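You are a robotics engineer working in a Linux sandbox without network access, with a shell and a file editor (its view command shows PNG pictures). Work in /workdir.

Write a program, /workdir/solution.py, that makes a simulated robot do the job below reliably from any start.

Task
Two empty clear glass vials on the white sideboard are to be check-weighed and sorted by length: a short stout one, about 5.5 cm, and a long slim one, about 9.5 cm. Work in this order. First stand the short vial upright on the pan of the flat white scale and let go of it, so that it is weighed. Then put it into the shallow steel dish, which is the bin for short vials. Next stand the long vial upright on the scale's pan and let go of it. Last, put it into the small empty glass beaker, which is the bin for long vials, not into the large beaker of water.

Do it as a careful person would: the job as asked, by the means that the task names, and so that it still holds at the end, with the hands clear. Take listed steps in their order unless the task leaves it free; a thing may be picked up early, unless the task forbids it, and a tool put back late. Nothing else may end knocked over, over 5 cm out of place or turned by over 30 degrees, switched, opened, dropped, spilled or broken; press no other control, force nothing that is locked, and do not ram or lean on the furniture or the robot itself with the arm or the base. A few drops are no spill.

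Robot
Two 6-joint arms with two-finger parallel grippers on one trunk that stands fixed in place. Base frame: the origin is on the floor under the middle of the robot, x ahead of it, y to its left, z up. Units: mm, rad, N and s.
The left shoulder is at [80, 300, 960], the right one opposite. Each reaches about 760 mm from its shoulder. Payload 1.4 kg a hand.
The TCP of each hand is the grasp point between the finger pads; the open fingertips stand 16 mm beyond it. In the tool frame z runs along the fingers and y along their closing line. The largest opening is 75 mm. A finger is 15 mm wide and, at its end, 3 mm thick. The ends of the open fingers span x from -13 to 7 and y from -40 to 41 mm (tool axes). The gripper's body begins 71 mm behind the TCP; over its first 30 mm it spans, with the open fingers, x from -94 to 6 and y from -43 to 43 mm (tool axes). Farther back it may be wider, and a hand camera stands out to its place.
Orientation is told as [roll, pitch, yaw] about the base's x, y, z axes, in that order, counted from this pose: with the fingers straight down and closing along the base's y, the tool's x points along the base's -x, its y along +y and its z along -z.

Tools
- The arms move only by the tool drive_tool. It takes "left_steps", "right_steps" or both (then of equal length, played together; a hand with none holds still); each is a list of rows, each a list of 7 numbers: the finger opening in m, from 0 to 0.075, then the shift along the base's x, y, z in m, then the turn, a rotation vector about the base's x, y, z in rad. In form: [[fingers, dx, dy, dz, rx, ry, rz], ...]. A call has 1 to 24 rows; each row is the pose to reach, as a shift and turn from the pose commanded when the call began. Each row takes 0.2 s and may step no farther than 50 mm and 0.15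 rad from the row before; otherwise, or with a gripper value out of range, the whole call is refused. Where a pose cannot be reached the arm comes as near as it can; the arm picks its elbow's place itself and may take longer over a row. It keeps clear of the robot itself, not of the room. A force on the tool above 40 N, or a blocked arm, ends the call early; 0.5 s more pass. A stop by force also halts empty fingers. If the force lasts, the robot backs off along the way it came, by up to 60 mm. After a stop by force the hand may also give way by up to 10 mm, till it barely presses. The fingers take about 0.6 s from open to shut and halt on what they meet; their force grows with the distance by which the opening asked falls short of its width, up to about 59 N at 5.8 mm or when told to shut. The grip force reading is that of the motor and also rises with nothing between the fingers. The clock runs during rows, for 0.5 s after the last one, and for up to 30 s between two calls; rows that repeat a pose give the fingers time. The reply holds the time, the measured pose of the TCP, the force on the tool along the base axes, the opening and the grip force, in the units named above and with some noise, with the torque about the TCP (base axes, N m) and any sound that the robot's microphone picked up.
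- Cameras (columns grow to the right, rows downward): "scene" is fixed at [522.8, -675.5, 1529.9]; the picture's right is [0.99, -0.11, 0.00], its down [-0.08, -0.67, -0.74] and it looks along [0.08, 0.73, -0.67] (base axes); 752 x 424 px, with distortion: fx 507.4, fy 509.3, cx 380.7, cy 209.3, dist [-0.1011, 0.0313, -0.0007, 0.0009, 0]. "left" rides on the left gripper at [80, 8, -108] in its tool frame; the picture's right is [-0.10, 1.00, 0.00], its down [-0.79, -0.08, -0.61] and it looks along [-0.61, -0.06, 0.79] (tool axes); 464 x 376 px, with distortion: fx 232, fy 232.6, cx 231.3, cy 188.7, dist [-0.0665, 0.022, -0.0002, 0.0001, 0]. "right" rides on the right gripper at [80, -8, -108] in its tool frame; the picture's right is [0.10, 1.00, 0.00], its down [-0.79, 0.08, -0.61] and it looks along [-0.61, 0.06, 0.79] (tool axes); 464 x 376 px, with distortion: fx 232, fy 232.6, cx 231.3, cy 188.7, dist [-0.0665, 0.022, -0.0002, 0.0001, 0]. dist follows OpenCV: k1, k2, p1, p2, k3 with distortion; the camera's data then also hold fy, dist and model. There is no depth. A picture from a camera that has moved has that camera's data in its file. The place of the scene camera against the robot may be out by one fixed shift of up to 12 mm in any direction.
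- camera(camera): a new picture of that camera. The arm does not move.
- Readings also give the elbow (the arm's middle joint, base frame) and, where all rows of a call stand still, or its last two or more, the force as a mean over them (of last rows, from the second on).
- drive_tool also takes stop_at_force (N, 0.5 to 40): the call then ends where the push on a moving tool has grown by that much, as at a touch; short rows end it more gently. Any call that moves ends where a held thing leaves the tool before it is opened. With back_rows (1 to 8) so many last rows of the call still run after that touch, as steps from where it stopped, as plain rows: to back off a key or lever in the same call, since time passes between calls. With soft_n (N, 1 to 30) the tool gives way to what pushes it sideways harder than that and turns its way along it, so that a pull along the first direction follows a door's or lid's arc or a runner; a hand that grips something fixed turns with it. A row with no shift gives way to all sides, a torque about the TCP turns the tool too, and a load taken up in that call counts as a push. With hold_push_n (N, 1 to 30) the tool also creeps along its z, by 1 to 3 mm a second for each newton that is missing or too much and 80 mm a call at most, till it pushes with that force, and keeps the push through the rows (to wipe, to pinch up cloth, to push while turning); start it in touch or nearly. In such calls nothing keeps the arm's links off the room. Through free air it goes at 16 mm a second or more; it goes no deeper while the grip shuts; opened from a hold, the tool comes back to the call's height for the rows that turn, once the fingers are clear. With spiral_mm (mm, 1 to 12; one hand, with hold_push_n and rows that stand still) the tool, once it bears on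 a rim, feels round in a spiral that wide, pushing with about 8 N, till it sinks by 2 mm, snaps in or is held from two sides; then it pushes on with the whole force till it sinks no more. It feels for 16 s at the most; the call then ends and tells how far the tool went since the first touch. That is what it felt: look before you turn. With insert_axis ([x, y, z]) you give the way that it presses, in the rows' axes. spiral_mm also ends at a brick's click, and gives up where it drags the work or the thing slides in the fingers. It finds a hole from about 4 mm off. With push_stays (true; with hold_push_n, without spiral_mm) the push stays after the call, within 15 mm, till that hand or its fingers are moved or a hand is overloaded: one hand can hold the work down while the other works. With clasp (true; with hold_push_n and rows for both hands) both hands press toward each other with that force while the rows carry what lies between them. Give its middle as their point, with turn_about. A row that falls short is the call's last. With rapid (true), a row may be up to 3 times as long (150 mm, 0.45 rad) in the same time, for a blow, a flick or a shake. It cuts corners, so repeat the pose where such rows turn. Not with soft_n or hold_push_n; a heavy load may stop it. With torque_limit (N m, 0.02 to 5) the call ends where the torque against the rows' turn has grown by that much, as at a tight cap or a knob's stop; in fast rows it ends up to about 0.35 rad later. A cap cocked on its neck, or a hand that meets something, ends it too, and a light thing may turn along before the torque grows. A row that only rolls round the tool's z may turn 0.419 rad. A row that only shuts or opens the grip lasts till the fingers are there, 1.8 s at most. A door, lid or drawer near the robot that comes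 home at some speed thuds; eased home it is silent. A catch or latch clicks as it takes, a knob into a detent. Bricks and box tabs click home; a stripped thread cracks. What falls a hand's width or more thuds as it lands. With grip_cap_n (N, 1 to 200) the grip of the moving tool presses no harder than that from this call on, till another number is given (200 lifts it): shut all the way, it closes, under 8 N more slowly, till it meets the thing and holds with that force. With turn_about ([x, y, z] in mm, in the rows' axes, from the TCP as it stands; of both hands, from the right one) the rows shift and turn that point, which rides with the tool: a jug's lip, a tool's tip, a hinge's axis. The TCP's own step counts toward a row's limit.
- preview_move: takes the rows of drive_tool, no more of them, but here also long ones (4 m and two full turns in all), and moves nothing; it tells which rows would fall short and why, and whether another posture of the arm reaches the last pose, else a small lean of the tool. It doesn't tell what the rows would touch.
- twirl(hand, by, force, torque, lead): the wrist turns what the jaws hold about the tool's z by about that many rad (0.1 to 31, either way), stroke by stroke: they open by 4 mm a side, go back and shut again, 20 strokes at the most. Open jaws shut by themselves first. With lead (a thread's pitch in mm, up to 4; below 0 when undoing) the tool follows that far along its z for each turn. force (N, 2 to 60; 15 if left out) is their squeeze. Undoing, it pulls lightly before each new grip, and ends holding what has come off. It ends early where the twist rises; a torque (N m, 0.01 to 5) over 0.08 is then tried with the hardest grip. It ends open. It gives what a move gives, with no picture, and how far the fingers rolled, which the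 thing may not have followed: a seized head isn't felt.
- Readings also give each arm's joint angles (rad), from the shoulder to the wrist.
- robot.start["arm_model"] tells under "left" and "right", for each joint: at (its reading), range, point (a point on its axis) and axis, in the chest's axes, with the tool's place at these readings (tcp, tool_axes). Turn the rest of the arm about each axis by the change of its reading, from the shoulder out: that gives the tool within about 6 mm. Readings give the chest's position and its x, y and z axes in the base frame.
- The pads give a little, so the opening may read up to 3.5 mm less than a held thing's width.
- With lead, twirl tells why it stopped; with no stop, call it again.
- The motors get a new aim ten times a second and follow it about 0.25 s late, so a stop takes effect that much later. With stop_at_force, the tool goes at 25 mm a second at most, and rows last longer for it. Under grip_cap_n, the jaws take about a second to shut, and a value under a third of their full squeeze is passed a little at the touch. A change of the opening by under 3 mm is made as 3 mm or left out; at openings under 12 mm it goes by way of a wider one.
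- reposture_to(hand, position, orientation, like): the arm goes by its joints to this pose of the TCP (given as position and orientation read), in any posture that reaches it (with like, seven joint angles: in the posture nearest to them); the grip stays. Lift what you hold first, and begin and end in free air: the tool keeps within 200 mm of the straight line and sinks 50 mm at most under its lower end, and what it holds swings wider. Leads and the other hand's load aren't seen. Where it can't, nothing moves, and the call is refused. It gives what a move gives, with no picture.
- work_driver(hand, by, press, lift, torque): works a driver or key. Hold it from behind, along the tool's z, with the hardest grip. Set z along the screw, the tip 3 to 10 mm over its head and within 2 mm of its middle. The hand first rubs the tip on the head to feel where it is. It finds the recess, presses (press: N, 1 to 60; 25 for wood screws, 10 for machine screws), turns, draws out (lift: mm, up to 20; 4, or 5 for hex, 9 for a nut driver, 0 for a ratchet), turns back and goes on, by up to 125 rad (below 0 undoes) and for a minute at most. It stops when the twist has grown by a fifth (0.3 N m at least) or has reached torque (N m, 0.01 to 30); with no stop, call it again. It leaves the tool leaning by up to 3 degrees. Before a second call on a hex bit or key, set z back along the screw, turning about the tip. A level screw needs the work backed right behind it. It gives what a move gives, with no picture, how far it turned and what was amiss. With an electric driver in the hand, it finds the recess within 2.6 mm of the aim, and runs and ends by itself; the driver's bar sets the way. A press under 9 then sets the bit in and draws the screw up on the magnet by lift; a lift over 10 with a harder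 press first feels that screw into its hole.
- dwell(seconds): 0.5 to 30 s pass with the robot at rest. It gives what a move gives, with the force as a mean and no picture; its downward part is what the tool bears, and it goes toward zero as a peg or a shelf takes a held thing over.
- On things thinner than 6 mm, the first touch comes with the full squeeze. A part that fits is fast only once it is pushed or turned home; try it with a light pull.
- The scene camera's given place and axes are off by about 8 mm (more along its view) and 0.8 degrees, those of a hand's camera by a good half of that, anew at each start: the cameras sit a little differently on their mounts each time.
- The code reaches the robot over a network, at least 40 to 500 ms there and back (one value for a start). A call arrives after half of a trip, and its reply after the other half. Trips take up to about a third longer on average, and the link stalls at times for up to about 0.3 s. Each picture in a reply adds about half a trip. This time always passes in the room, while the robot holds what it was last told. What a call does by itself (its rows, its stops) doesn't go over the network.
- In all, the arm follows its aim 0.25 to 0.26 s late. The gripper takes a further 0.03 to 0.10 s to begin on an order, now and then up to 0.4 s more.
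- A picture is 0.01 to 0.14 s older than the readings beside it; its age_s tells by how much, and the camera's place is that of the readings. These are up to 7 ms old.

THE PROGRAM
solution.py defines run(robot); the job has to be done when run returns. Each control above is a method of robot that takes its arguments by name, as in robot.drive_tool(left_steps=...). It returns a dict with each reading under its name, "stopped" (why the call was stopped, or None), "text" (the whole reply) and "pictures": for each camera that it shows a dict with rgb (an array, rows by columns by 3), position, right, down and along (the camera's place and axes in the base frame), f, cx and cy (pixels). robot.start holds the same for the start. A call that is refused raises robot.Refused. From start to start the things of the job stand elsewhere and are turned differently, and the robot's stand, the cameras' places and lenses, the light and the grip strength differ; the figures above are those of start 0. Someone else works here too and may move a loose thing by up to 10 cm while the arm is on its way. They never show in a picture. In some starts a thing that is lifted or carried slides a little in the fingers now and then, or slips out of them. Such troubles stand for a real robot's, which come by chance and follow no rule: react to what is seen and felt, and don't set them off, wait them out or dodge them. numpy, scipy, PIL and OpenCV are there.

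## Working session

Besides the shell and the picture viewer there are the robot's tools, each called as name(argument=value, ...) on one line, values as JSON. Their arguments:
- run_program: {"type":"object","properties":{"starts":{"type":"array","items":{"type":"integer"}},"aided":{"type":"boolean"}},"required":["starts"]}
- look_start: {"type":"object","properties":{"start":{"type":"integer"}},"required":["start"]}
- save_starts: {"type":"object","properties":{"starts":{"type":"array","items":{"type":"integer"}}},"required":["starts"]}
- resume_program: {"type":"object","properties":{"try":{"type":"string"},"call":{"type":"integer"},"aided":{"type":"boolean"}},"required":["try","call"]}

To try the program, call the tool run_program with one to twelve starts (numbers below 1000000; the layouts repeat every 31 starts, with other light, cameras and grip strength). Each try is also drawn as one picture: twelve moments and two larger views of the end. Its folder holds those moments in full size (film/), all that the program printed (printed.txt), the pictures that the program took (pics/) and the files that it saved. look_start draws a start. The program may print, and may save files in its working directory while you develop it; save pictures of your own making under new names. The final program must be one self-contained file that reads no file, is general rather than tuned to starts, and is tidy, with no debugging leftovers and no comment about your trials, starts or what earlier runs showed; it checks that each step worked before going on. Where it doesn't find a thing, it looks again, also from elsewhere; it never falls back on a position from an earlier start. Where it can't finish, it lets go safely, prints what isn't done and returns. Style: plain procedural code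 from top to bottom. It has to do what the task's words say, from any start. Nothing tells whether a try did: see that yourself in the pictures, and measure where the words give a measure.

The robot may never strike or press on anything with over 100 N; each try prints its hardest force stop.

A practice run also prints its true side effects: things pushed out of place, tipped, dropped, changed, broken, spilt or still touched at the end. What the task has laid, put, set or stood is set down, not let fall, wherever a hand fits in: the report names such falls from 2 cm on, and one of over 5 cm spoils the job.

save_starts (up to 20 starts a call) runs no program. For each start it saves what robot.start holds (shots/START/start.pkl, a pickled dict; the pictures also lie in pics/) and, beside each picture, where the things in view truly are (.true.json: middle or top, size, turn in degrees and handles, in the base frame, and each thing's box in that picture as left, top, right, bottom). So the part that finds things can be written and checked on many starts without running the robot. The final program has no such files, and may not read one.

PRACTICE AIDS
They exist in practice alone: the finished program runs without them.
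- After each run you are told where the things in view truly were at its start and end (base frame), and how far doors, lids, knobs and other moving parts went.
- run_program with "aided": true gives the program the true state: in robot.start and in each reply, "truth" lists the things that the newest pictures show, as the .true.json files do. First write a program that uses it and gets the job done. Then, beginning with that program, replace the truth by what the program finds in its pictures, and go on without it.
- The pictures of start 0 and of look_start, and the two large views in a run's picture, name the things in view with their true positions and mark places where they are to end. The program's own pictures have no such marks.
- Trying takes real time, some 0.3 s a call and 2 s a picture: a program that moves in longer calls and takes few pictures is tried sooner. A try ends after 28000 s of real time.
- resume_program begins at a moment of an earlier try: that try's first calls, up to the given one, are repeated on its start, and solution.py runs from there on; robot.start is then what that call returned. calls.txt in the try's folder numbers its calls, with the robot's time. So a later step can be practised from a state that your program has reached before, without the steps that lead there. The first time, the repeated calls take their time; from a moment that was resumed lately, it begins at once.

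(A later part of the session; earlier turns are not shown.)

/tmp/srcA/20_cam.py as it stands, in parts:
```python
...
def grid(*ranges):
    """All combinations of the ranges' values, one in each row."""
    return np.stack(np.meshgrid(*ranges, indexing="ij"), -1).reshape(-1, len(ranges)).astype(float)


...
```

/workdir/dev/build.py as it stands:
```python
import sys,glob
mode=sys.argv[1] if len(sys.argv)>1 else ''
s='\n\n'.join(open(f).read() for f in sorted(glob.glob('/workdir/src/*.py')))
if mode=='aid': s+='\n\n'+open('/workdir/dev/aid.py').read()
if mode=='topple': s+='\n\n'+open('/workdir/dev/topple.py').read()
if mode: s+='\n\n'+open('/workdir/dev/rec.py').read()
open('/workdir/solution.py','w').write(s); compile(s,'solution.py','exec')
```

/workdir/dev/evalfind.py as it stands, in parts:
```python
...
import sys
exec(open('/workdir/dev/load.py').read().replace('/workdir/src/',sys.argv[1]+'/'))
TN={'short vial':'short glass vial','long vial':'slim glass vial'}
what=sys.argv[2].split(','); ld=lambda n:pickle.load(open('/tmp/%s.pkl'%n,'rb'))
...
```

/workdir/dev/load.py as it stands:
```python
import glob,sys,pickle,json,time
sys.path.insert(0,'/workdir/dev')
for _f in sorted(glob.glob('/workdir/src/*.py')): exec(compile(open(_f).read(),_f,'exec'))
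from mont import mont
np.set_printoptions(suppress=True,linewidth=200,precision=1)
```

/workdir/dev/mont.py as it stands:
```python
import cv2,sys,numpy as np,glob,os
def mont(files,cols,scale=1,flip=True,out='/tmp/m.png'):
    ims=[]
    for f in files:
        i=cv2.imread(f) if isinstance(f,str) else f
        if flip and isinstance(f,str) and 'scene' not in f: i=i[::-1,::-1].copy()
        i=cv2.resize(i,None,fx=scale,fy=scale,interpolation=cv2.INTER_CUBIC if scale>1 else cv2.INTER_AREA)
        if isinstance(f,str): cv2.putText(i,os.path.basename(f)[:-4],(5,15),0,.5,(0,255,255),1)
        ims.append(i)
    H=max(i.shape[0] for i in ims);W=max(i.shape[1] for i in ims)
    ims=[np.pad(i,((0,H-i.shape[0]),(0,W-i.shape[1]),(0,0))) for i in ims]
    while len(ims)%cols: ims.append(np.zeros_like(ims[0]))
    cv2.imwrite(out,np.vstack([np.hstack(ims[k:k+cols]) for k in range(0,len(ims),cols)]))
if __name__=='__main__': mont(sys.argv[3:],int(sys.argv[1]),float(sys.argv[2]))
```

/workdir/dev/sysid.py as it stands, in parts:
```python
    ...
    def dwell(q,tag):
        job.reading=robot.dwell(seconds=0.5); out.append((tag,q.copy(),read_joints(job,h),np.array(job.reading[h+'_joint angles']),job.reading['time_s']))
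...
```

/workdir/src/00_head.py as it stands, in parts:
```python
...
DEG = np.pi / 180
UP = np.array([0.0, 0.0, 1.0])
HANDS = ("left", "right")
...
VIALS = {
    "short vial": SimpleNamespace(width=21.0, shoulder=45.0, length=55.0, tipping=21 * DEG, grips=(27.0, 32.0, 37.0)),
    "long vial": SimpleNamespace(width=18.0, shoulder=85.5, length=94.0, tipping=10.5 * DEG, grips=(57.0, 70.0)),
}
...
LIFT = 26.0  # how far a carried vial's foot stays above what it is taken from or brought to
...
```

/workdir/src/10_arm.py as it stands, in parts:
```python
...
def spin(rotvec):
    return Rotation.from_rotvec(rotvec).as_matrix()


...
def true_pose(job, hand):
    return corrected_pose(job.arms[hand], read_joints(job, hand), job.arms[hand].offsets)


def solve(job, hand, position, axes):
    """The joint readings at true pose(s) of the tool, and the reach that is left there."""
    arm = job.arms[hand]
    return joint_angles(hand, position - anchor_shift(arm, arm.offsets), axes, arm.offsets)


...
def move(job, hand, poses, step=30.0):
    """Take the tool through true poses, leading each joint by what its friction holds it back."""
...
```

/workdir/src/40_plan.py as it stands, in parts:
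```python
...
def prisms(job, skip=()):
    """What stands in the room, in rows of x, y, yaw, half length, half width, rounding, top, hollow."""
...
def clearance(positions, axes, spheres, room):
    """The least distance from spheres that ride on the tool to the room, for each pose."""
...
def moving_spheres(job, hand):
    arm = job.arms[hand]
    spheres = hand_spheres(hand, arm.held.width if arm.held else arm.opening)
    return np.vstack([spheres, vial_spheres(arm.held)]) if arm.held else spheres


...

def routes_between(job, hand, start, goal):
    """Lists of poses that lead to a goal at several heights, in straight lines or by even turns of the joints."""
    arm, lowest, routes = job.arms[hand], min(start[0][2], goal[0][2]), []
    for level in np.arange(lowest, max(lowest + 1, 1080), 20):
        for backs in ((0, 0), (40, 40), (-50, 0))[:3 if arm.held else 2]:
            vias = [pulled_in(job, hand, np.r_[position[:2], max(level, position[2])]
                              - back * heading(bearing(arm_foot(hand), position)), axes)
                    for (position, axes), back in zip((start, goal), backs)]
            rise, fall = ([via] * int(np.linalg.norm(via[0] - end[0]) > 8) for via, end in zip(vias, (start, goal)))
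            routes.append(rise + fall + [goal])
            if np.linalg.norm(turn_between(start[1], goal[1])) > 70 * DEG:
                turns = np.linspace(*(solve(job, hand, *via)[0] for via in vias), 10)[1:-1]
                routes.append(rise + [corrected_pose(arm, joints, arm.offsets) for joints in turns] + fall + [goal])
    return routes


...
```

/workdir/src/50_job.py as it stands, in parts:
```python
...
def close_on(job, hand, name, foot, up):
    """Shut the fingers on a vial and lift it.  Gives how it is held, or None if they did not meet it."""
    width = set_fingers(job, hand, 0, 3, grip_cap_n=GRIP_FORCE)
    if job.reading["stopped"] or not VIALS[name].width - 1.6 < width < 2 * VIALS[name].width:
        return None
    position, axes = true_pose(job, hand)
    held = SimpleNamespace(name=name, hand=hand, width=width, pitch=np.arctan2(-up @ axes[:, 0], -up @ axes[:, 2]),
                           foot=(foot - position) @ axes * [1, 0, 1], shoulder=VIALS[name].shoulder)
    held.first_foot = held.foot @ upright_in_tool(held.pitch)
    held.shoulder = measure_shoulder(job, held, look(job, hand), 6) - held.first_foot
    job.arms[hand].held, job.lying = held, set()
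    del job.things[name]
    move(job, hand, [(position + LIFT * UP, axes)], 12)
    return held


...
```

View /tmp/m.png

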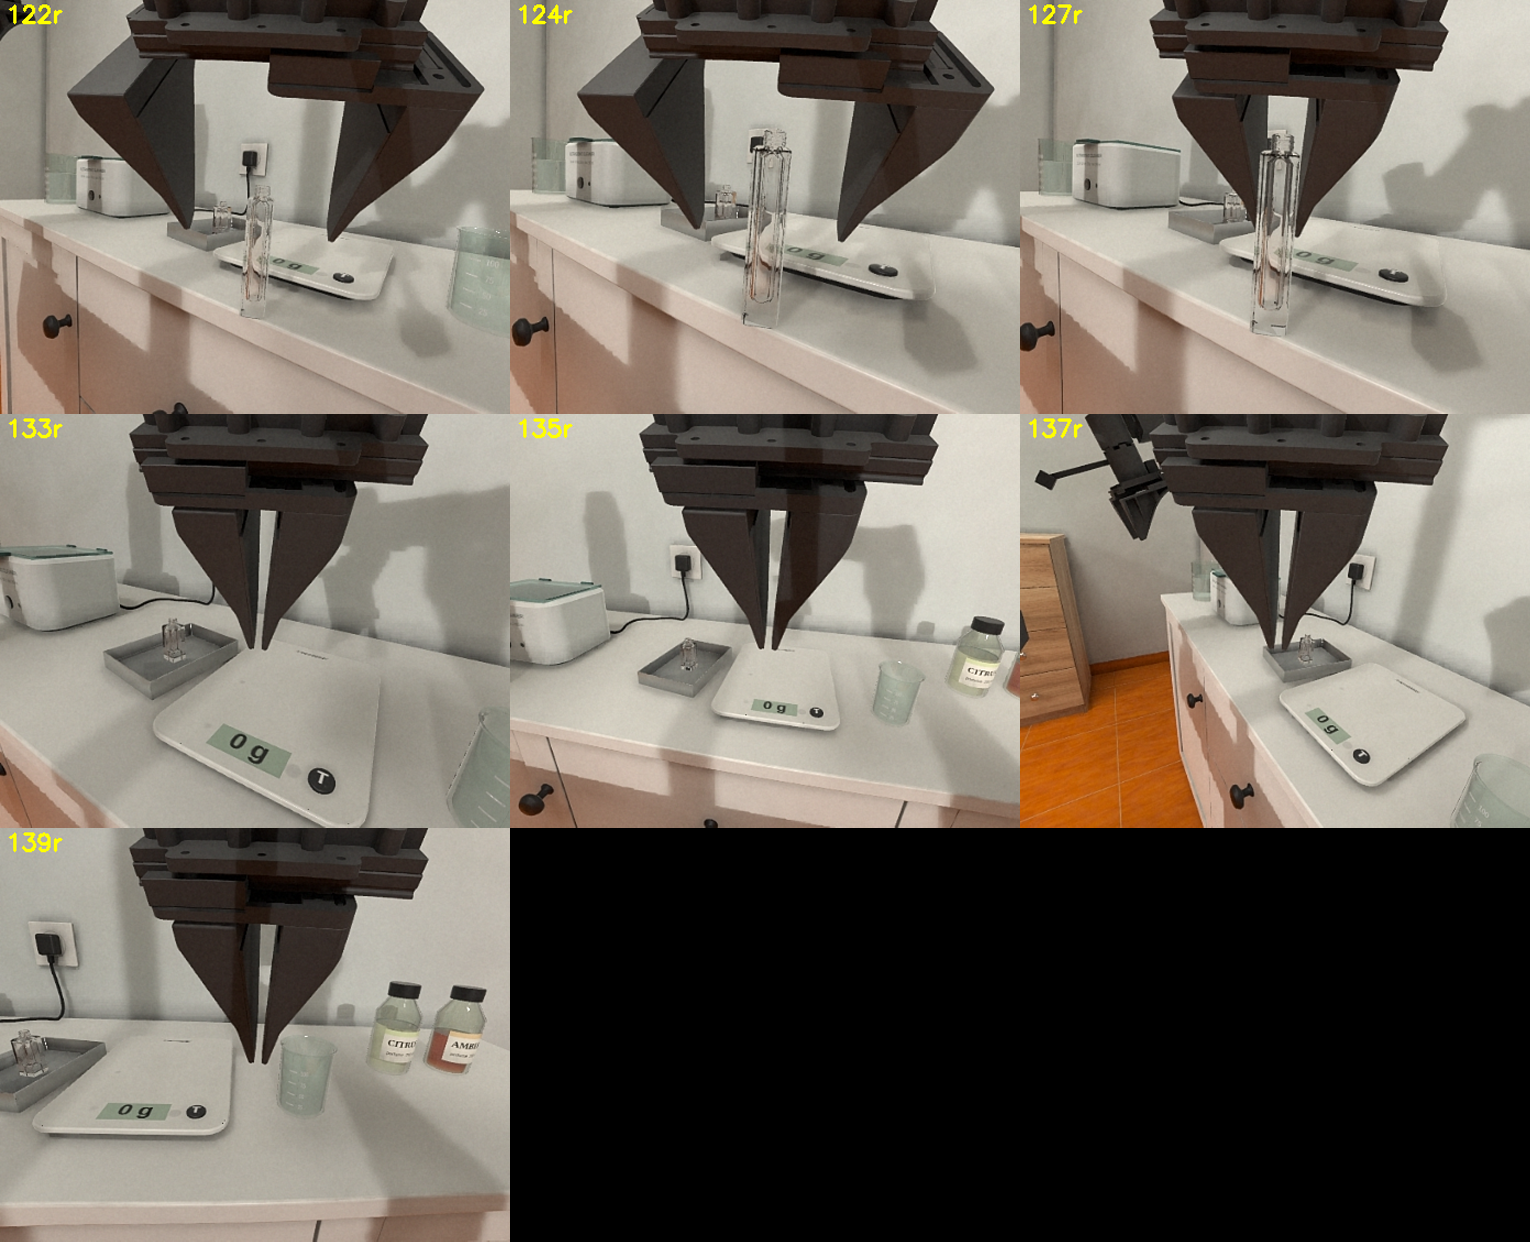

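```bash
cd /workdir; cat > solution.py <<'EOF'
import numpy as np
def run(robot):
    def show(tag):
        t=[t for t in robot.camera(camera='right')['truth'] if 'slim' in t['name']]
        print(tag,[{k:(np.round(v,1).tolist() if not isinstance(v,(str,dict)) else v) for k,v in x.items() if k in('centre','yaw','tilt')} for x in t])
    def rd(tag,r): print(tag,r['stopped'],r['right_position'],r['right_orientation'],r['right_grip_width'],r['right_finger_force'],r['right_contact_force'],[l for l in r['text'].splitlines() if not l.startswith(('left','right','chest','time'))][:3])
    rd('at',robot.dwell(seconds=0.5)); show('before')
    rd('closed',robot.drive_tool(right_steps=[[0,0,0,0,0,0,0]]*3,grip_cap_n=25)); show('after')
    rd('later',robot.dwell(seconds=1)); show('later')
    rd('lift',robot.drive_tool(right_steps=[[0,0,0,z/1000,0,0,0] for z in (10,20,30,36,36)])); show('lifted')
EOF
```

```text
(no output)
```

resume_program(try="029_start84", call=88, aided=true)

```text
start 84: the program ran to its end; ended at 171 s after 8 calls; force stops 0; side effects: vialml is still touched; picture: runs/030_start84/film.png
truly, at the start (base frame, mm): short glass vial middle [539.0, 95.0, 827.0], turned 179.0 degrees; kitchen scale pan top [648.0, -70.0, 818.0], turned -90.0 degrees; return dish top [638.0, 91.0, 804.0], turned 172.0 degrees; slim glass vial middle [476.0, -80.0, 847.0], turned 16.0 degrees; small beaker middle [583.0, -233.0, 836.0], turned -118.0 degrees; kitchen scale tare button middle [544.0, -125.0, 819.0], slid to -0.0 (shut 0.0, open 2.0); cleaner lid middle [646.0, 400.0, 918.0], turned to -0.0 degrees (shut 0.0, open 105.0); ultrasonic cleaner middle [650.0, 400.0, 857.0], turned -90.0 degrees; citrus stock bottle middle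 [680.0, -390.0, 862.0], turned -90.0 degrees; stock bottle cap middle [680.0, -390.0, 918.0], turned -90.0 degrees; steel dish middle [638.0, 91.0, 811.0], turned 172.0 degrees; kitchen scale middle [630.0, -70.0, 809.0], turned -90.0 degrees; amber stock bottle middle [680.0, -490.0, 862.0], turned -90.0 degrees; stock bottle cap middle [680.0, -490.0, 918.0], turned -90.0 degrees; large beaker middle [600.0, 590.0, 862.0], turned -90.0 degrees; ultrasonic cleaner cord middle [830.0, 267.0, 824.0]
truly, at the end (base frame, mm): short glass vial middle [636.0, 91.0, 831.0], turned 170.0 degrees; kitchen scale pan top [648.0, -70.0, 818.0], turned -90.0 degrees; return dish top [638.0, 91.0, 804.0], turned 172.0 degrees; slim glass vial middle [473.0, -80.0, 871.0], turned 25.0 degrees; small beaker middle [583.0, -233.0, 836.0], turned -118.0 degrees; kitchen scale tare button middle [544.0, -125.0, 819.0], slid to -0.0 (shut 0.0, open 2.0); kitchen scale middle [630.0, -70.0, 809.0], turned -90.0 degrees; steel dish middle [638.0, 91.0, 811.0], turned 172.0 degrees; cleaner start button middle [577.0, 400.0, 839.0], slid to -0.0 (shut 0.0, open 2.0); cleaner lid middle [646.0, 400.0, 918.0], turned to -0.0 degrees (shut 0.0, open 105.0); top sideboard drawer middle [612.0, 0.0, 630.0], slid to 0.0 (shut 0.0, open 308.0); ultrasonic cleaner middle [650.0, 400.0, 857.0], turned -90.0 degrees; large beaker middle [600.0, 590.0, 862.0], turned -90.0 degrees; citrus stock bottle middle [680.0, -390.0, 862.0], turned -90.0 degrees; stock bottle cap middle [680.0, -390.0, 918.0], turned -90.0 degrees
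truly, parts that move: kitchen scale tare button slides from 0 (shut) to 2 (open) mm: -0 at the start, -0 to -0 on the way, -0 at the end; cleaner lid turns from 0 (shut) to 105 (open) degrees: -0 at the start, -0 to -0 on the way, -0 at the end; top sideboard drawer slides from 0 (shut) to 308 (open) mm: 0 at the start, 0 to 0 on the way, 0 at the end; cleaner start button slides from 0 (shut) to 2 (open) mm: -0 at the start, -0 to -0 on the way, -0 at the end
at None [485.4, -73.0, 862.6] [0.007, -0.838, 0.541] 74.2 0.0 [-3.9, -1.3, 1.2] []
before [{'centre': [476.0, -80.0, 847.0], 'yaw': 16.0, 'tilt': 0}]
closed None [487.3, -72.1, 863.6] [0.0, -0.841, 0.55] 16.6 23.3 [-2.6, 0.0, 1.0] []
after [{'centre': [476.0, -78.0, 847.0], 'yaw': 24.0, 'tilt': 1}]
later None [487.4, -72.1, 863.6] [0.0, -0.841, 0.55] 16.6 23.6 [-2.3, 0.0, 0.6] []
later [{'centre': [476.0, -78.0, 847.0], 'yaw': 24.0, 'tilt': 1}]
lift None [485.4, -73.7, 887.6] [0.002, -0.82, 0.548] 16.3 21.9 [-0.5, 0.2, -3.6] []
lifted [{'centre': [473.0, -80.0, 871.0], 'yaw': 25.0, 'tilt': 1}]
```

resume_program(try="029_start84", call=101, aided=true)

```text
start 84: the program ran to its end; ended at 196 s after 8 calls; force stops 0; side effects: vialml is still touched; picture: runs/031_start84/film.png
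truly, at the start (base frame, mm): short glass vial middle [539.0, 95.0, 827.0], turned 179.0 degrees; kitchen scale pan top [648.0, -70.0, 818.0], turned -90.0 degrees; return dish top [638.0, 91.0, 804.0], turned 172.0 degrees; slim glass vial middle [476.0, -80.0, 847.0], turned 16.0 degrees; small beaker middle [583.0, -233.0, 836.0], turned -118.0 degrees; kitchen scale tare button middle [544.0, -125.0, 819.0], slid to -0.0 (shut 0.0, open 2.0); cleaner lid middle [646.0, 400.0, 918.0], turned to -0.0 degrees (shut 0.0, open 105.0); ultrasonic cleaner middle [650.0, 400.0, 857.0], turned -90.0 degrees; citrus stock bottle middle [680.0, -390.0, 862.0], turned -90.0 degrees; stock bottle cap middle [680.0, -390.0, 918.0], turned -90.0 degrees; steel dish middle [638.0, 91.0, 811.0], turned 172.0 degrees; kitchen scale middle [630.0, -70.0, 809.0], turned -90.0 degrees; amber stock bottle middle [680.0, -490.0, 862.0], turned -90.0 degrees; stock bottle cap middle [680.0, -490.0, 918.0], turned -90.0 degrees; large beaker middle [600.0, 590.0, 862.0], turned -90.0 degrees; ultrasonic cleaner cord middle [830.0, 267.0, 824.0]
truly, at the end (base frame, mm): short glass vial middle [636.0, 91.0, 831.0], turned 170.0 degrees; kitchen scale pan top [648.0, -70.0, 818.0], turned -90.0 degrees; return dish top [638.0, 91.0, 804.0], turned 172.0 degrees; slim glass vial middle [471.0, -78.0, 871.0], turned 26.0 degrees; small beaker middle [583.0, -233.0, 836.0], turned -118.0 degrees; kitchen scale tare button middle [544.0, -125.0, 819.0], slid to -0.0 (shut 0.0, open 2.0); kitchen scale middle [630.0, -70.0, 809.0], turned -90.0 degrees; steel dish middle [638.0, 91.0, 811.0], turned 172.0 degrees; cleaner start button middle [577.0, 400.0, 839.0], slid to -0.0 (shut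 0.0, open 2.0); cleaner lid middle [646.0, 400.0, 918.0], turned to -0.0 degrees (shut 0.0, open 105.0); top sideboard drawer middle [612.0, 0.0, 630.0], slid to 0.0 (shut 0.0, open 308.0); ultrasonic cleaner middle [650.0, 400.0, 857.0], turned -90.0 degrees; large beaker middle [600.0, 590.0, 862.0], turned -90.0 degrees; citrus stock bottle middle [680.0, -390.0, 862.0], turned -90.0 degrees; stock bottle cap middle [680.0, -390.0, 918.0], turned -90.0 degrees
truly, parts that move: kitchen scale tare button slides from 0 (shut) to 2 (open) mm: -0 at the start, -0 to -0 on the way, -0 at the end; cleaner lid turns from 0 (shut) to 105 (open) degrees: -0 at the start, -0 to -0 on the way, -0 at the end; cleaner start button slides from 0 (shut) to 2 (open) mm: -0 at the start, -0 to -0 on the way, -0 at the end; top sideboard drawer slides from 0 (shut) to 308 (open) mm: 0 at the start, 0 to 0 on the way, 0 at the end
at None [476.1, -73.3, 861.2] [0.003, -0.839, 0.546] 74.9 0.0 [-2.8, -2.2, 1.1] []
before [{'centre': [473.0, -78.0, 847.0], 'yaw': 25.0, 'tilt': 0}]
closed None [478.6, -71.9, 863.6] [0.003, -0.841, 0.541] 17.0 23.3 [-2.3, -1.0, 1.4] []
after [{'centre': [473.0, -77.0, 847.0], 'yaw': 26.0, 'tilt': 0}]
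later None [478.6, -71.8, 863.6] [0.003, -0.841, 0.541] 17.0 23.6 [-2.1, -0.9, 1.1] []
later [{'centre': [473.0, -77.0, 847.0], 'yaw': 26.0, 'tilt': 0}]
lift None [476.7, -73.2, 887.9] [0.005, -0.822, 0.541] 17.0 23.6 [0.8, 0.0, -3.5] []
lifted [{'centre': [471.0, -78.0, 871.0], 'yaw': 26.0, 'tilt': 1}]
```

```bash
cd /workdir; cat > solution.py <<'EOF'
import numpy as np
def run(robot):
    r=robot.start
    print(r['stopped'],r['right_position'],r['right_orientation'],r['right_grip_width'],r['right_finger_force'],r['right_contact_force'],[l for l in r['text'].splitlines() if not l.startswith(('left','right','chest'))][:4])
    t=[t for t in robot.camera(camera='right')['truth'] if 'slim' in t['name']]
    print([{k:(np.round(v,1).tolist() if not isinstance(v,(str,dict)) else v) for k,v in x.items() if k in('centre','yaw','tilt')} for x in t])
EOF
cat dev/grips.py | head -30
```

```text
import pickle,sys,numpy as np
from scipy.spatial.transform import Rotation
N={'s':'short glass vial','l':'slim glass vial'}
rows=[]
for d in sys.argv[1:]:
    L=[e for e in pickle.load(open(d+'/log.pkl','rb'))['log'] if e['name']!='note']
    for k,e in enumerate(L):
        if 'grip_cap_n' in e['kw']:
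            h=[x for x in('left','right') if x+'_steps' in e['kw']][0]; o=e['out']
            R=Rotation.from_euler('xyz',o[h+'_orientation']).as_matrix()@np.diag([-1,1,-1])@Rotation.from_rotvec(e['job']['arms'][h].twist).as_matrix()
            yaw=np.arctan2(R[1,1],R[0,1])-np.pi/2; p=np.array(o[h+'_position'])+e['job']['arms'][h].shift
            t0={t['name']:t for t in L[k-1]['out']['truth']}; t1={t['name']:t for t in L[k+1]['out']['truth']}
            n=min([n for n in N if N[n] in t0],key=lambda n:np.linalg.norm(t0[N[n]]['centre']-p)); a=t0[N[n]]; b=t1[N[n]]
            F=np.array([[np.cos(yaw),np.sin(yaw)],[-np.sin(yaw),np.cos(yaw)]])
            rel=lambda t:(t['yaw']-np.degrees(yaw)+45)%90-45
            rows.append((n,abs(rel(a)),'%s %s pit%2.0f h%2.0f rel %3.0f->%3.0f off%s moved%s w%.1f f%.0f'%(d.split('start')[1],n,np.degrees(np.arccos(-R[2,2])),p[2]-a['foot_top_z'][0],rel(a),rel(b),np.round(F@(a['centre']-p)[:2]).astype(int),np.round(F@(np.array(b['centre'])-a['centre'])[:2]).astype(int),o[h+'_grip_width'],o[h+'_finger_force'])))
R=[r[2].ljust(66) for r in sorted(rows)]
n=(len(R)+1)//2
for a,b in zip(R[:n],R[n:]+['']): print(a,b)
```

resume_program(try="029_start84", call=104, aided=true)

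```text
start 84: the program ran to its end; ended at 193 s after 1 calls; force stops 0; side effects: vialml is still touched; picture: runs/032_start84/film.png
truly, at the start (base frame, mm): short glass vial middle [539.0, 95.0, 827.0], turned 179.0 degrees; kitchen scale pan top [648.0, -70.0, 818.0], turned -90.0 degrees; return dish top [638.0, 91.0, 804.0], turned 172.0 degrees; slim glass vial middle [476.0, -80.0, 847.0], turned 16.0 degrees; small beaker middle [583.0, -233.0, 836.0], turned -118.0 degrees; kitchen scale tare button middle [544.0, -125.0, 819.0], slid to -0.0 (shut 0.0, open 2.0); cleaner lid middle [646.0, 400.0, 918.0], turned to -0.0 degrees (shut 0.0, open 105.0); ultrasonic cleaner middle [650.0, 400.0, 857.0], turned -90.0 degrees; citrus stock bottle middle [680.0, -390.0, 862.0], turned -90.0 degrees; stock bottle cap middle [680.0, -390.0, 918.0], turned -90.0 degrees; steel dish middle [638.0, 91.0, 811.0], turned 172.0 degrees; kitchen scale middle [630.0, -70.0, 809.0], turned -90.0 degrees; amber stock bottle middle [680.0, -490.0, 862.0], turned -90.0 degrees; stock bottle cap middle [680.0, -490.0, 918.0], turned -90.0 degrees; large beaker middle [600.0, 590.0, 862.0], turned -90.0 degrees; ultrasonic cleaner cord middle [830.0, 267.0, 824.0]
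truly, at the end (base frame, mm): short glass vial middle [636.0, 91.0, 831.0], turned 170.0 degrees; kitchen scale pan top [648.0, -70.0, 818.0], turned -90.0 degrees; return dish top [638.0, 91.0, 804.0], turned 172.0 degrees; slim glass vial middle [471.0, -78.0, 872.0], turned 26.0 degrees; small beaker middle [583.0, -233.0, 836.0], turned -118.0 degrees; kitchen scale tare button middle [544.0, -125.0, 819.0], slid to -0.0 (shut 0.0, open 2.0); kitchen scale middle [630.0, -70.0, 809.0], turned -90.0 degrees; steel dish middle [638.0, 91.0, 811.0], turned 172.0 degrees; cleaner start button middle [577.0, 400.0, 839.0], slid to -0.0 (shut 0.0, open 2.0); cleaner lid middle [646.0, 400.0, 918.0], turned to -0.0 degrees (shut 0.0, open 105.0); top sideboard drawer middle [612.0, 0.0, 630.0], slid to 0.0 (shut 0.0, open 308.0); ultrasonic cleaner middle [650.0, 400.0, 857.0], turned -90.0 degrees; large beaker middle [600.0, 590.0, 862.0], turned -90.0 degrees; citrus stock bottle middle [680.0, -390.0, 862.0], turned -90.0 degrees; stock bottle cap middle [680.0, -390.0, 918.0], turned -90.0 degrees
truly, parts that move: kitchen scale tare button slides from 0 (shut) to 2 (open) mm: -0 at the start, -0 to -0 on the way, -0 at the end; cleaner lid turns from 0 (shut) to 105 (open) degrees: -0 at the start, -0 to -0 on the way, -0 at the end; cleaner start button slides from 0 (shut) to 2 (open) mm: -0 at the start, -0 to -0 on the way, -0 at the end; top sideboard drawer slides from 0 (shut) to 308 (open) mm: 0 at the start, 0 to 0 on the way, 0 at the end
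None [477.0, -73.3, 888.8] [0.004, -0.836, 0.541] 17.0 23.7 [0.3, -0.3, -2.4] ['time_s: 192.8']
[{'centre': [471.0, -78.0, 872.0], 'yaw': 26.0, 'tilt': 0}]
```

```bash
cd /workdir; python3 dev/build.py
cat > dev/closes.py <<'EOF'
# all grips of dbg runs: width, true offset, what followed; and all losses of hold
exec(open('/workdir/dev/load.py').read())
import os
TN={'short vial':'short glass vial','long vial':'slim glass vial'}
rows=[];loss=[]
for d in sorted(glob.glob('/workdir/runs/0[012][0-9]_start*')):
    if not os.path.exists(d+'/log.pkl') or int(d.split('/')[-1][:3])<9: continue
    L=[e for e in pickle.load(open(d+'/log.pkl','rb'))['log'] if e['name']!='note']; T={}; tag=d.split('/')[-1].replace('_start','/')
    Ts=[]
    for e in L:
        T={**T,**{t['name']:t for t in e['out'].get('truth') or []}}; Ts.append(T)
    for k,e in enumerate(L):
        if e['name']!='drive_tool': continue
        h=[x for x in HANDS if x+'_steps' in e['kw']][0]; o=e['out']; job=SimpleNamespace(reading=o,**e['job'])
        if 'grip_cap_n' in e['kw'] and any(s.startswith('take:') for s in e['stack']):
            p,R=true_pose(job,h); T=Ts[k]
            n=min([n for n in TN if TN[n] in T],key=lambda n:np.linalg.norm(T[TN[n]]['centre']-p)); t=T[TN[n]]; yaw=np.arctan2(-R[0,1],R[1,1])
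            off=(np.array(t['centre'])-p)@spin(yaw*UP)
            rows.append(dict(tag='%s:%d'%(tag,k+1),n=n,w=o[h+'_grip_width'],f=o[h+'_finger_force'],off=off,rel=(t['yaw']-yaw/DEG+45)%90-45,stop=o['stopped'],taken=L[k+1]['name']=='camera' if k+1<len(L) else None,tilt=t['tilt']))
        held=e['job']['arms'][h].held
        if held and o[h+'_grip_width']<VIALS[held.name].width-5 and 'grip_cap_n' not in e['kw'] and e['kw'][h+'_steps'][-1][0]==0:
            prev=[x for x in L[:k] if x['name']!='camera'][-1]['out']
            if prev[h+'_grip_width']>VIALS[held.name].width-5:
                p,R=true_pose(job,h); after=[x for x in L[k+1:k+14] if x['name']=='camera' and any(t['name']==TN[held.name] for t in x['out'].get('truth') or [])]
                t=[t for t in after[0]['out']['truth'] if t['name']==TN[held.name]][0] if after else None
                loss.append(dict(tag='%s:%d'%(tag,k+1),n=held.name,p=p,yaw=np.arctan2(-R[0,1],R[1,1]),foot=p+R@held.foot,front=job.front,t=t,stop=o['stopped'],fn=[s.split(':')[0] for s in e['stack']][-4:-1],p0=np.array(prev[h+'_position'])))
pickle.dump((rows,loss),open('/tmp/closes.pkl','wb')); print(len(rows),len(loss))
EOF
python3 dev/closes.py; python3 - <<'EOF'
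import pickle,numpy as np
np.set_printoptions(precision=0,suppress=True)
rows,loss=pickle.load(open('/tmp/closes.pkl','rb'))
for n,W in (('short vial',21),('long vial',18)):
    R=[r for r in rows if r['n']==n]; w=np.array([r['w'] for r in R]); o=np.array([r['off'] for r in R])
    print(n,len(R),'w pct',np.percentile(w,[1,5,25,50,75,95]).round(1).tolist(),'ahead pct',np.percentile(o[:,0],[1,5,25,50,75,95,99]))
    for r in sorted(R,key=lambda r:r['w'])[:7]: print('  ',r['tag'],r['w'],r['f'],r['off'],'rel %.0f'%r['rel'],r['taken'],r['tilt'],str(r['stop'])[:30])
    for r in R:
        if not r['taken'] and r['w']>W-1.6: print('  rejected',r['tag'],r['w'],r['off'],'rel %.0f'%r['rel'],str(r['stop'])[:50])
for l in loss:
    t=l['t']; c,s=np.cos(l['yaw']),np.sin(l['yaw'])
    print(l['tag'],l['n'][0],l['fn'],'foot z %.0f edge %.0f'%(l['foot'][2],l['foot'][0]-l['front']),'moved',l['p']-l['p0'],'->',None if t is None else ((np.array(t['centre'])-l['foot'])[:2]@[[c,-s],[s,c]],t['centre'][2],t['tilt']))
EOF
```

```text
333 62
short vial 182 w pct [19.7, 20.4, 20.6, 20.7, 27.8, 28.8] ahead pct [-17. -10.  -6.  -3.  -1.   3.   4.]
   015/51:205 7.0 0.1 [-69.  24. -21.] rel -4 False 90 stopped in row 1 (right hand):
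   026/64:82 19.4 22.0 [-16.  -4.  -5.] rel 4 False 1 stopped in row 1 (right hand):
   019/54:27 19.8 26.4 [-14.  -2.  -7.] rel 1 True 1 None
   021/72:56 19.9 21.9 [-15.   6.  -1.] rel 1 True 0 None
   026/64:97 20.1 21.1 [-14.  -1.  -1.] rel 4 True 0 None
   019/54:49 20.2 26.0 [-10.  -2.  -4.] rel 1 True 0 None
   009/13:40 20.3 22.7 [-5.  4. -3.] rel 1 False 2 None
  rejected 009/1:48 20.7 [-10.  -2. -18.] rel -2 None
  rejected 009/1:80 28.6 [-1.  1. -2.] rel -38 None
  rejected 009/1:145 20.7 [-7.  3. -9.] rel 1 None
  rejected 009/1:238 20.7 [-4.  0. -3.] rel -1 None
  rejected 009/1:306 20.7 [-4. -0.  2.] rel 0 None
  rejected 009/1:376 20.7 [-6.  4. -8.] rel -2 None
  rejected 009/11:27 28.6 [-2. -1. -4.] rel -40 None
  rejected 009/11:56 20.5 [-8.  4. -8.] rel 1 None
  rejected 009/12:29 20.7 [ 0. -1.  2.] rel 0 None
  rejected 009/12:58 28.8 [3. 2. 2.] rel 38 None
  rejected 009/12:103 20.7 [-2. -1. -3.] rel 0 None
  rejected 009/13:40 20.3 [-5.  4. -3.] rel 1 None
  rejected 009/13:73 20.8 [-1.  2. -8.] rel 1 None
  rejected 009/14:27 20.6 [-3. -2. -5.] rel 1 None
  rejected 009/14:63 20.7 [ 0. -1. -0.] rel -0 None
  rejected 009/15:43 20.7 [-4.  3. -2.] rel -1 None
  rejected 009/15:74 28.5 [-0. -3. -5.] rel -37 None
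  rejected 009/2:27 20.8 [-4.  0. -9.] rel 1 None
  rejected 009/2:56 20.5 [-5.  1. -2.] rel 0 None
  rejected 009/6:29 27.5 [-4.  4. -6.] rel -30 None
  rejected 009/6:95 20.6 [-5.  5. -3.] rel -2 None
  rejected 009/6:163 20.6 [-5.  1. 10.] rel 0 None
  rejected 009/6:208 20.6 [-6.  1. -1.] rel -2 None
  rejected 009/6:272 20.4 [-7.  4. -4.] rel -2 None
  rejected 009/6:367 20.4 [-8.  3. -5.] rel -1 None
  rejected 009/8:42 29.1 [  2.  -5. -13.] rel 42 None
  rejected 009/9:27 28.7 [ 3.  2. -8.] rel 38 None
  rejected 009/9:61 20.9 [-3. -2. -9.] rel 2 None
  rejected 011/1:28 20.7 [-5. -3. -7.] rel 1 None
  rejected 011/1:54 28.0 [-1.  3. -3.] rel -33 None
  rejected 011/11:37 28.6 [-1. -1. -4.] rel -40 None
  rejected 011/11:63 20.8 [-3.  1. -8.] rel 2 None
  rejected 011/12:28 20.5 [-7. -2. -2.] rel -3 None
  rejected 011/12:174 28.4 [ 1.  2. -2.] rel 33 None
  rejected 011/12:201 20.7 [-5. -2. -3.] rel -1 None
  rejected 011/18:28 20.4 [-5. -1. -5.] rel 0 None
  rejected 011/18:56 28.7 [ 3. -1.  1.] rel -37 None
  rejected 011/19:27 20.6 [-4. -0. -5.] rel 0 None
  rejected 011/19:53 28.4 [ -1.  -0. -10.] rel -34 None
  rejected 011/3:27 20.4 [-10.   2.  -4.] rel -2 None
  rejected 011/3:54 20.6 [-3.  1. -5.] rel 0 None
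  rejected 011/30:28 20.8 [-5. -2. -3.] rel -5 None
  rejected 011/30:57 28.8 [ 1. -2. -9.] rel -35 None
  rejected 011/30:70 20.8 [-3. -0. -9.] rel -1 None
  rejected 011/5:28 28.8 [ 3. -2. -8.] rel 37 None
  rejected 011/5:56 28.9 [ 2. -1. -9.] rel -43 None
  rejected 011/6:28 27.9 [-0.  5. -9.] rel -31 None
  rejected 011/6:54 27.5 [-2.  2.  1.] rel -30 None
  rejected 011/8:28 28.5 [ 3. -1. -9.] rel -38 None
  rejected 011/8:57 28.8 [-1.  4.  0.] rel 37 None
  rejected 012/50:27 20.3 [-8. -1. -5.] rel -2 stopped in row 1 (right hand): the held thing left
  rejected 020/57:109 20.4 [-14.  -2. -10.] rel -4 stopped in row 1 (right hand): the held thing left
long vial 151 w pct [16.3, 17.0, 17.1, 17.2, 17.4, 23.8] ahead pct [-14.  -9.  -5.  -3.  -1.   2.   4.]
   016/53:82 15.8 22.7 [-16.   0. -11.] rel -2 False 1 None
   019/57:125 16.0 26.3 [-15.   1. -11.] rel -3 False 0 None
   014/44:224 16.6 24.6 [-12.  -0. -11.] rel -0 True 0 None
   009/13:117 16.9 23.0 [ -6.  -0. -11.] rel -0 False 1 None
   012/45:81 16.9 22.4 [ -3.   1. -11.] rel 2 True 1 None
   016/53:95 16.9 25.3 [ -9.  -1. -11.] rel -2 True 1 None
   021/76:82 16.9 23.5 [ -5.  -0. -11.] rel 2 True 0 None
  rejected 009/11:84 17.0 [ -2.  -1. -11.] rel -1 None
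  rejected 009/11:172 23.2 [  1.  -3. -17.] rel -30 None
  rejected 009/12:139 17.4 [ -2.   1. -10.] rel 2 None
  rejected 009/12:167 17.4 [ -1.   1. -21.] rel 1 None
  rejected 009/13:117 16.9 [ -6.  -0. -11.] rel -0 None
  rejected 009/13:153 17.4 [ -4.   0. -18.] rel 0 None
  rejected 009/14:90 17.0 [ -4.   0. -11.] rel 3 None
  rejected 009/14:125 17.3 [  0.  -1. -20.] rel 1 None
  rejected 009/15:107 24.0 [ -1.  -3. -10.] rel 40 None
  rejected 009/15:134 17.4 [  5.   3. -13.] rel 1 None
  rejected 009/15:159 17.1 [ -3.   4. -20.] rel 0 None
  rejected 009/2:117 17.2 [-1. -0. -8.] rel 0 None
  rejected 009/2:149 17.3 [  1.  -0. -19.] rel -0 None
  rejected 011/1:80 23.2 [ -2.   1. -11.] rel -33 None
  rejected 011/1:108 23.5 [  0.   1. -23.] rel -33 None
  rejected 011/11:89 17.0 [ -4.   1. -11.] rel -2 None
  rejected 011/11:121 17.3 [  5.  -0. -22.] rel -1 None
  rejected 011/12:225 17.2 [ -3.   2. -11.] rel -2 None
  rejected 011/12:252 17.4 [  1.   2. -23.] rel -0 None
  rejected 011/18:80 17.3 [ -1.   2. -11.] rel -1 None
  rejected 011/18:107 17.3 [ -2.   2. -24.] rel -1 None
  rejected 011/19:98 17.0 [ -7.   0. -11.] rel -0 None
  rejected 011/19:127 17.3 [ -0.  -0. -23.] rel 0 None
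  rejected 011/3:83 17.2 [ -4.   0. -12.] rel 2 None
  rejected 011/3:113 17.2 [ -2.   1. -24.] rel 1 None
  rejected 011/30:95 17.1 [-4.  1. -7.] rel -1 None
  rejected 011/30:125 17.4 [ -0.  -1. -19.] rel -0 None
  rejected 011/5:83 17.2 [  0.  -0. -10.] rel -1 None
  rejected 011/5:112 17.4 [  3.  -1. -22.] rel 3 None
  rejected 011/6:80 23.8 [ -2.  -1. -10.] rel -43 None
  rejected 011/6:105 24.0 [ -2.  -2. -23.] rel -43 None
  rejected 011/8:81 17.1 [ -2.   1. -10.] rel -0 None
  rejected 011/8:109 17.4 [ -2.  -0. -23.] rel -0 None
009/9:64 s ['hover', 'travel', 'move'] foot z 849 edge 134 moved [-31.  84.   3.] -> (array([  1., -27.]), 829.0, 90)
011/30:58 s ['transfer', 'take', 'move'] foot z 844 edge 150 moved [-6. -4. 34.] -> (array([ 1., -1.]), 845.0, 0)
012/48:60 s ['transfer', 'take', 'move'] foot z 843 edge 158 moved [ 6. -5.  6.] -> (array([ 3., -1.]), 845.0, 0)
013/44:35 s ['set_down', 'hover', 'set_fingers'] foot z 881 edge 119 moved [-1.  3. -3.] -> (array([-0.,  6.]), 845.0, 0)
013/44:87 s ['set_down', 'hover', 'set_fingers'] foot z 890 edge 142 moved [  1.   2. -13.] -> (array([-50., -18.]), 811.0, 90)
013/44:135 l ['set_down', 'hover', 'set_fingers'] foot z 885 edge 65 moved [-10.  -6. -13.] -> (array([71.,  6.]), 809.0, 90)
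013/44:277 l ['set_down', 'hover', 'set_fingers'] foot z 905 edge 199 moved [  6.  -5. -18.] -> (array([-62.,  34.]), 827.0, 90)
013/51:35 s ['set_down', 'hover', 'set_fingers'] foot z 886 edge 101 moved [-9.  2. 11.] -> (array([43., 31.]), 811.0, 90)
013/51:149 s ['set_down', 'hover', 'set_fingers'] foot z 897 edge 130 moved [-11.   2.   8.] -> (array([64., 32.]), 811.0, 90)
013/51:194 l ['set_down', 'hover', 'set_fingers'] foot z 886 edge 129 moved [-10.   1.  12.] -> (array([-72., -16.]), 809.0, 90)
013/51:320 l ['set_down', 'hover', 'set_fingers'] foot z 902 edge 148 moved [-2.  1.  9.] -> (array([-90., -20.]), 809.0, 90)
014/41:37 s ['set_down', 'hover', 'set_fingers'] foot z 897 edge 162 moved [-5.  1.  1.] -> (array([-25.,  -1.]), 811.0, 90)
014/41:143 s ['set_down', 'hover', 'set_fingers'] foot z 907 edge 172 moved [-12.   1.   9.] -> (array([-45.,   6.]), 829.0, 90)
014/41:252 l ['set_down', 'hover', 'set_fingers'] foot z 885 edge 110 moved [-1.  4.  1.] -> (array([62., -3.]), 827.0, 90)
014/41:361 l ['set_down', 'hover', 'set_fingers'] foot z 900 edge 203 moved [-1.  3.  1.] -> (array([-60.,  17.]), 827.0, 90)
014/44:36 s ['set_down', 'hover', 'set_fingers'] foot z 881 edge 66 moved [-4.  3.  2.] -> (array([-73.,  29.]), 811.0, 90)
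014/44:117 s ['set_down', 'hover', 'set_fingers'] foot z 904 edge 158 moved [-2.  3. -2.] -> (array([-82.,  38.]), 811.0, 90)
014/44:232 l ['set_down', 'hover', 'set_fingers'] foot z 886 edge 135 moved [  7.  -4. -15.] -> (array([-136.,   14.]), 809.0, 90)
014/49:35 s ['set_down', 'hover', 'set_fingers'] foot z 880 edge 137 moved [-7.  1.  6.] -> (array([ -7., -44.]), 829.0, 90)
014/51:35 s ['set_down', 'hover', 'set_fingers'] foot z 882 edge 120 moved [-11.   1.  12.] -> (array([16., 62.]), 811.0, 90)
014/51:198 s ['set_down', 'hover', 'set_fingers'] foot z 931 edge 141 moved [-14.  -1.  12.] -> (array([-48.,  -3.]), 829.0, 90)
015/42:35 l ['set_down', 'hover', 'set_fingers'] foot z 885 edge 126 moved [ 3. -3. -9.] -> (array([-53.,  38.]), 829.0, 90)
015/42:187 l ['set_down', 'hover', 'set_fingers'] foot z 901 edge 207 moved [  4.  -1. -10.] -> (array([-62.,  14.]), 827.0, 90)
015/43:35 l ['set_down', 'hover', 'set_fingers'] foot z 885 edge 74 moved [ 2. -2. -3.] -> (array([28., 54.]), 827.0, 90)
015/43:192 l ['set_down', 'hover', 'set_fingers'] foot z 899 edge 181 moved [ 2. -0. -8.] -> (array([-62.,   3.]), 827.0, 90)
015/44:35 l ['set_down', 'hover', 'set_fingers'] foot z 884 edge 109 moved [  7.  -5. -14.] -> (array([-348.,  -27.]), 9.0, 90)
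015/44:198 l ['stand_up', 'close_on', 'move'] foot z 855 edge 22 moved [ 1. -5. 22.] -> (array([-253.,   -2.]), 9.0, 90)
015/51:35 s ['set_down', 'hover', 'set_fingers'] foot z 886 edge 101 moved [-8.  2. 12.] -> (array([37., 51.]), 811.0, 90)
018/63:60 s ['hover', 'travel', 'move'] foot z 851 edge 137 moved [ 2. 97.  7.] -> (array([-0., 27.]), 811.0, 90)
018/63:214 l ['hover', 'travel', 'move'] foot z 860 edge 119 moved [ 55. 130.  38.] -> (array([-51., -61.]), 809.0, 90)
019/54:34 s ['travel', 'move', 'play'] foot z 870 edge 157 moved [ 3. -4. -8.] -> (array([-15.,   3.]), 845.0, 0)
019/54:82 s ['travel', 'move', 'play'] foot z 910 edge 142 moved [ 5. -4. -4.] -> (array([ 20., -25.]), 845.0, 0)
019/54:130 l ['travel', 'move', 'play'] foot z 875 edge 178 moved [  0.  -0. -14.] -> (array([2., 1.]), 865.0, 0)
019/54:180 l ['travel', 'move', 'play'] foot z 931 edge 222 moved [ 2.  0. -5.] -> (array([-2., 65.]), 865.0, 0)
019/55:34 s ['travel', 'move', 'play'] foot z 871 edge 174 moved [0. 1. 7.] -> (array([-2., 20.]), 845.0, 0)
019/55:79 s ['travel', 'move', 'play'] foot z 900 edge 101 moved [-3.  2.  2.] -> (array([-18., -53.]), 827.0, 0)
019/55:128 l ['travel', 'move', 'play'] foot z 893 edge 133 moved [-0.  1.  6.] -> (array([ 43., -59.]), 809.0, 90)
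019/55:239 l ['travel', 'move', 'play'] foot z 939 edge 225 moved [2. 1. 1.] -> (array([-26.,  51.]), 865.0, 0)
019/56:34 s ['travel', 'move', 'play'] foot z 898 edge 92 moved [ 3.  2. -1.] -> (array([23., 96.]), 811.0, 90)
019/57:34 s ['travel', 'move', 'play'] foot z 886 edge 145 moved [  6.   6. -20.] -> (array([-12.,  21.]), 845.0, 0)
019/57:80 s ['travel', 'move', 'play'] foot z 910 edge 157 moved [ 0. -3. 11.] -> (array([  1., -65.]), 845.0, 0)
019/57:145 l ['travel', 'move', 'play'] foot z 891 edge 135 moved [  7.   5. -11.] -> (array([-27.,  12.]), 865.0, 0)
019/57:191 l ['travel', 'move', 'play'] foot z 936 edge 114 moved [  6.   5. -11.] -> (array([-40.,  45.]), 809.0, 90)
019/58:34 s ['travel', 'move', 'play'] foot z 895 edge 52 moved [ 1.  3. -9.] -> (array([-353., -109.]), 56.0, 90)
019/59:34 s ['travel', 'move', 'play'] foot z 905 edge 94 moved [ 6. -2. -9.] -> (array([  5., 105.]), 811.0, 90)
019/59:115 s ['travel', 'move', 'play'] foot z 908 edge 149 moved [ 2.  1. -6.] -> (array([  2., -61.]), 827.0, 0)
019/59:168 l ['travel', 'move', 'play'] foot z 898 edge 135 moved [ 2. -1. -8.] -> (array([-29., -55.]), 847.0, 0)
019/59:217 l ['travel', 'move', 'play'] foot z 946 edge 160 moved [  7.   0. -12.] -> (array([ 7., 36.]), 865.0, 0)
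020/56:35 s ['travel', 'move', 'play'] foot z 898 edge 135 moved [ 3.  3. -1.] -> (array([-17.,  59.]), 845.0, 0)
020/56:84 s ['travel', 'move', 'play'] foot z 907 edge 154 moved [  5.   8. -14.] -> (array([-18., -49.]), 829.0, 90)
020/56:192 l ['travel', 'move', 'play'] foot z 904 edge 161 moved [ 4.  3. -5.] -> (array([-28., -89.]), 809.0, 90)
020/56:307 l ['travel', 'move', 'play'] foot z 945 edge 170 moved [ 4.  3. -4.] -> (array([ 2., 54.]), 847.0, 0)
020/57:34 s ['travel', 'move', 'play'] foot z 893 edge 82 moved [  6.   4. -12.] -> (array([-17.,  59.]), 811.0, 90)
020/57:156 s ['travel', 'move', 'play'] foot z 888 edge 183 moved [-1. -3. 14.] -> (array([ 23., -62.]), 811.0, 90)
020/64:33 s ['travel', 'move', 'play'] foot z 893 edge 168 moved [ 1. -6.  8.] -> (array([-29.,  59.]), 822.0, 65)
020/65:34 s ['travel', 'move', 'play'] foot z 894 edge 161 moved [  4.  -1. -10.] -> (array([ 9., 25.]), 829.0, 90)
020/65:141 s ['travel', 'move', 'play'] foot z 872 edge 99 moved [  5.  -3. -13.] -> (array([ 11., -80.]), 811.0, 90)
020/65:257 l ['travel', 'move', 'play'] foot z 900 edge 125 moved [ 4. -0. -9.] -> (array([-11., -74.]), 819.0, 104)
020/65:497 l ['travel', 'move', 'play'] foot z 948 edge 172 moved [  6.   2. -14.] -> (array([-12.,  43.]), 847.0, 0)
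021/66:59 s ['hover', 'travel', 'move'] foot z 851 edge 135 moved [-35. 156.  21.] -> (array([-14., -35.]), 811.0, 90)
021/68:59 s ['hover', 'travel', 'move'] foot z 849 edge 137 moved [-11.  47.  15.] -> (array([-11.,  -5.]), 829.0, 90)
021/70:82 l ['hover', 'travel', 'move'] foot z 869 edge 35 moved [ 8.  8. 40.] -> (array([-265., -168.]), 9.0, 90)
```

```bash
cd /workdir; python3 - <<'EOF'
p='src/40_plan.py'; s=open(p).read()
s=s.replace('''def routes_between(''','''def lift_off(job, hand):
    """The pose that a vial is first raised to: away from the sideboard's front edge, where there is room for that."""
    position, axes = true_pose(job, hand)
    goals = position + grid(np.linspace(0, np.clip(job.front + 55 - position[0], 0, 30), 6), [0], [LIFT])
    ways = np.linspace(position, goals, 6)[1:]
    gaps = clearance(ways, axes, moving_spheres(job, hand), prisms(job)[1:]).min(0)
    reach = solve(job, hand, goals, axes)[1]
    return goals[(gaps >= min(gaps[0], 5)) & (reach >= min(reach[0], 10))][-1], axes


def routes_between(''')
open(p,'w').write(s)
p='src/50_job.py'; s=open(p).read()
old="    move(job, hand, [(position + LIFT * UP, axes)], 12)\n    return held"
assert old in s
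s=s.replace(old,"    move(job, hand, [lift_off(job, hand)], 12)\n    return held")
open(p,'w').write(s)
EOF
cat > /tmp/l.py <<'EOF'
exec(open('/workdir/dev/load.py').read())
import os
out=[]
for d in sorted(glob.glob('/workdir/runs/02[01]_start*')):
    P=pickle.load(open(d+'/log.pkl','rb')); L=[e for e in P['log'] if e['name']!='note']
    for k,e in enumerate(L):
        if e['name']=='drive_tool' and e['stack'][-3].startswith('close_on') and e['stack'][-2].startswith('move'):
            h=[x for x in HANDS if x+'_steps' in e['kw']][0]; job=SimpleNamespace(reading=L[k-2]['out'],**e['job'])
            p=true_pose(job,h)[0]; g=lift_off(job,h)[0]
            if p[0]<job.front+55: out.append('%s%s edge %.0f in %.0f'%(d[-2:],'L' if 'stand_up' in ' '.join(e['stack']) else job.arms[h].held.name[0],p[0]-job.front,g[0]-p[0]))
print('; '.join(out))
EOF
python3 /tmp/l.py; python3 - <<'EOF'
import json,glob
for s in range(31):
    import pickle
    T={}
    for f in glob.glob('/workdir/shots/%d/pics/*.true.json'%s)+glob.glob('/workdir/shots/%d/*.true.json'%s):
        j=json.load(open(f)); j=j if isinstance(j,list) else j.get('things',j)
        for t in j: T[t['name']]=t
    try:
        f=T['kitchen scale']['centre'][0]-160; print('%d:%.0f/%.0f'%(s,T['short glass vial']['centre'][0]-f,T['slim glass vial']['centre'][0]-f),end=' ')
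    except KeyError as e: print(s,'?',end=' ')
EOF
```

```text
56s edge 15 in 30; 56L edge 6 in 30; 56l edge 34 in 21; 56L edge 26 in 29; 57s edge 18 in 30; 57L edge 33 in 0; 57L edge 26 in 29; 65s edge 28 in 27; 65L edge 36 in 19; 65L edge 39 in 10; 65l edge 31 in 24; 65L edge 32 in 23; 65L edge 26 in 29; 66s edge 37 in 18; 66L edge 52 in 3; 66L edge 24 in 30; 66l edge 52 in 3; 68L edge 49 in 6; 69l edge 25 in 6; 70l edge 31 in 24; 73s edge 15 in 30; 73l edge 24 in 30; 74s edge 23 in 6; 74l edge 29 in 26; 75s edge 41 in 14; 75l edge 32 in 0; 76s edge 48 in 7; 76l edge 44 in 11
0:27/68 1:65/58 2:180/43 3:28/24 4:38/51 5:156/144 6:61/122 7:154/24 8:158/26 9:83/115 10:137/79 11:10/20 12:21/27 13:36/27 14:46/40 15:102/59 16:34/54 17:18/90 18:87/147 19:42/66 20:88/64 21:162/120 22:69/6 23:7/152 24:102/104 25:12/33 26:15/26 27:16/80 28:48/107 29:26/13 30:41/65 
```

```bash
cd /workdir; python3 dev/build.py dbg
```

```text
(no output)
```

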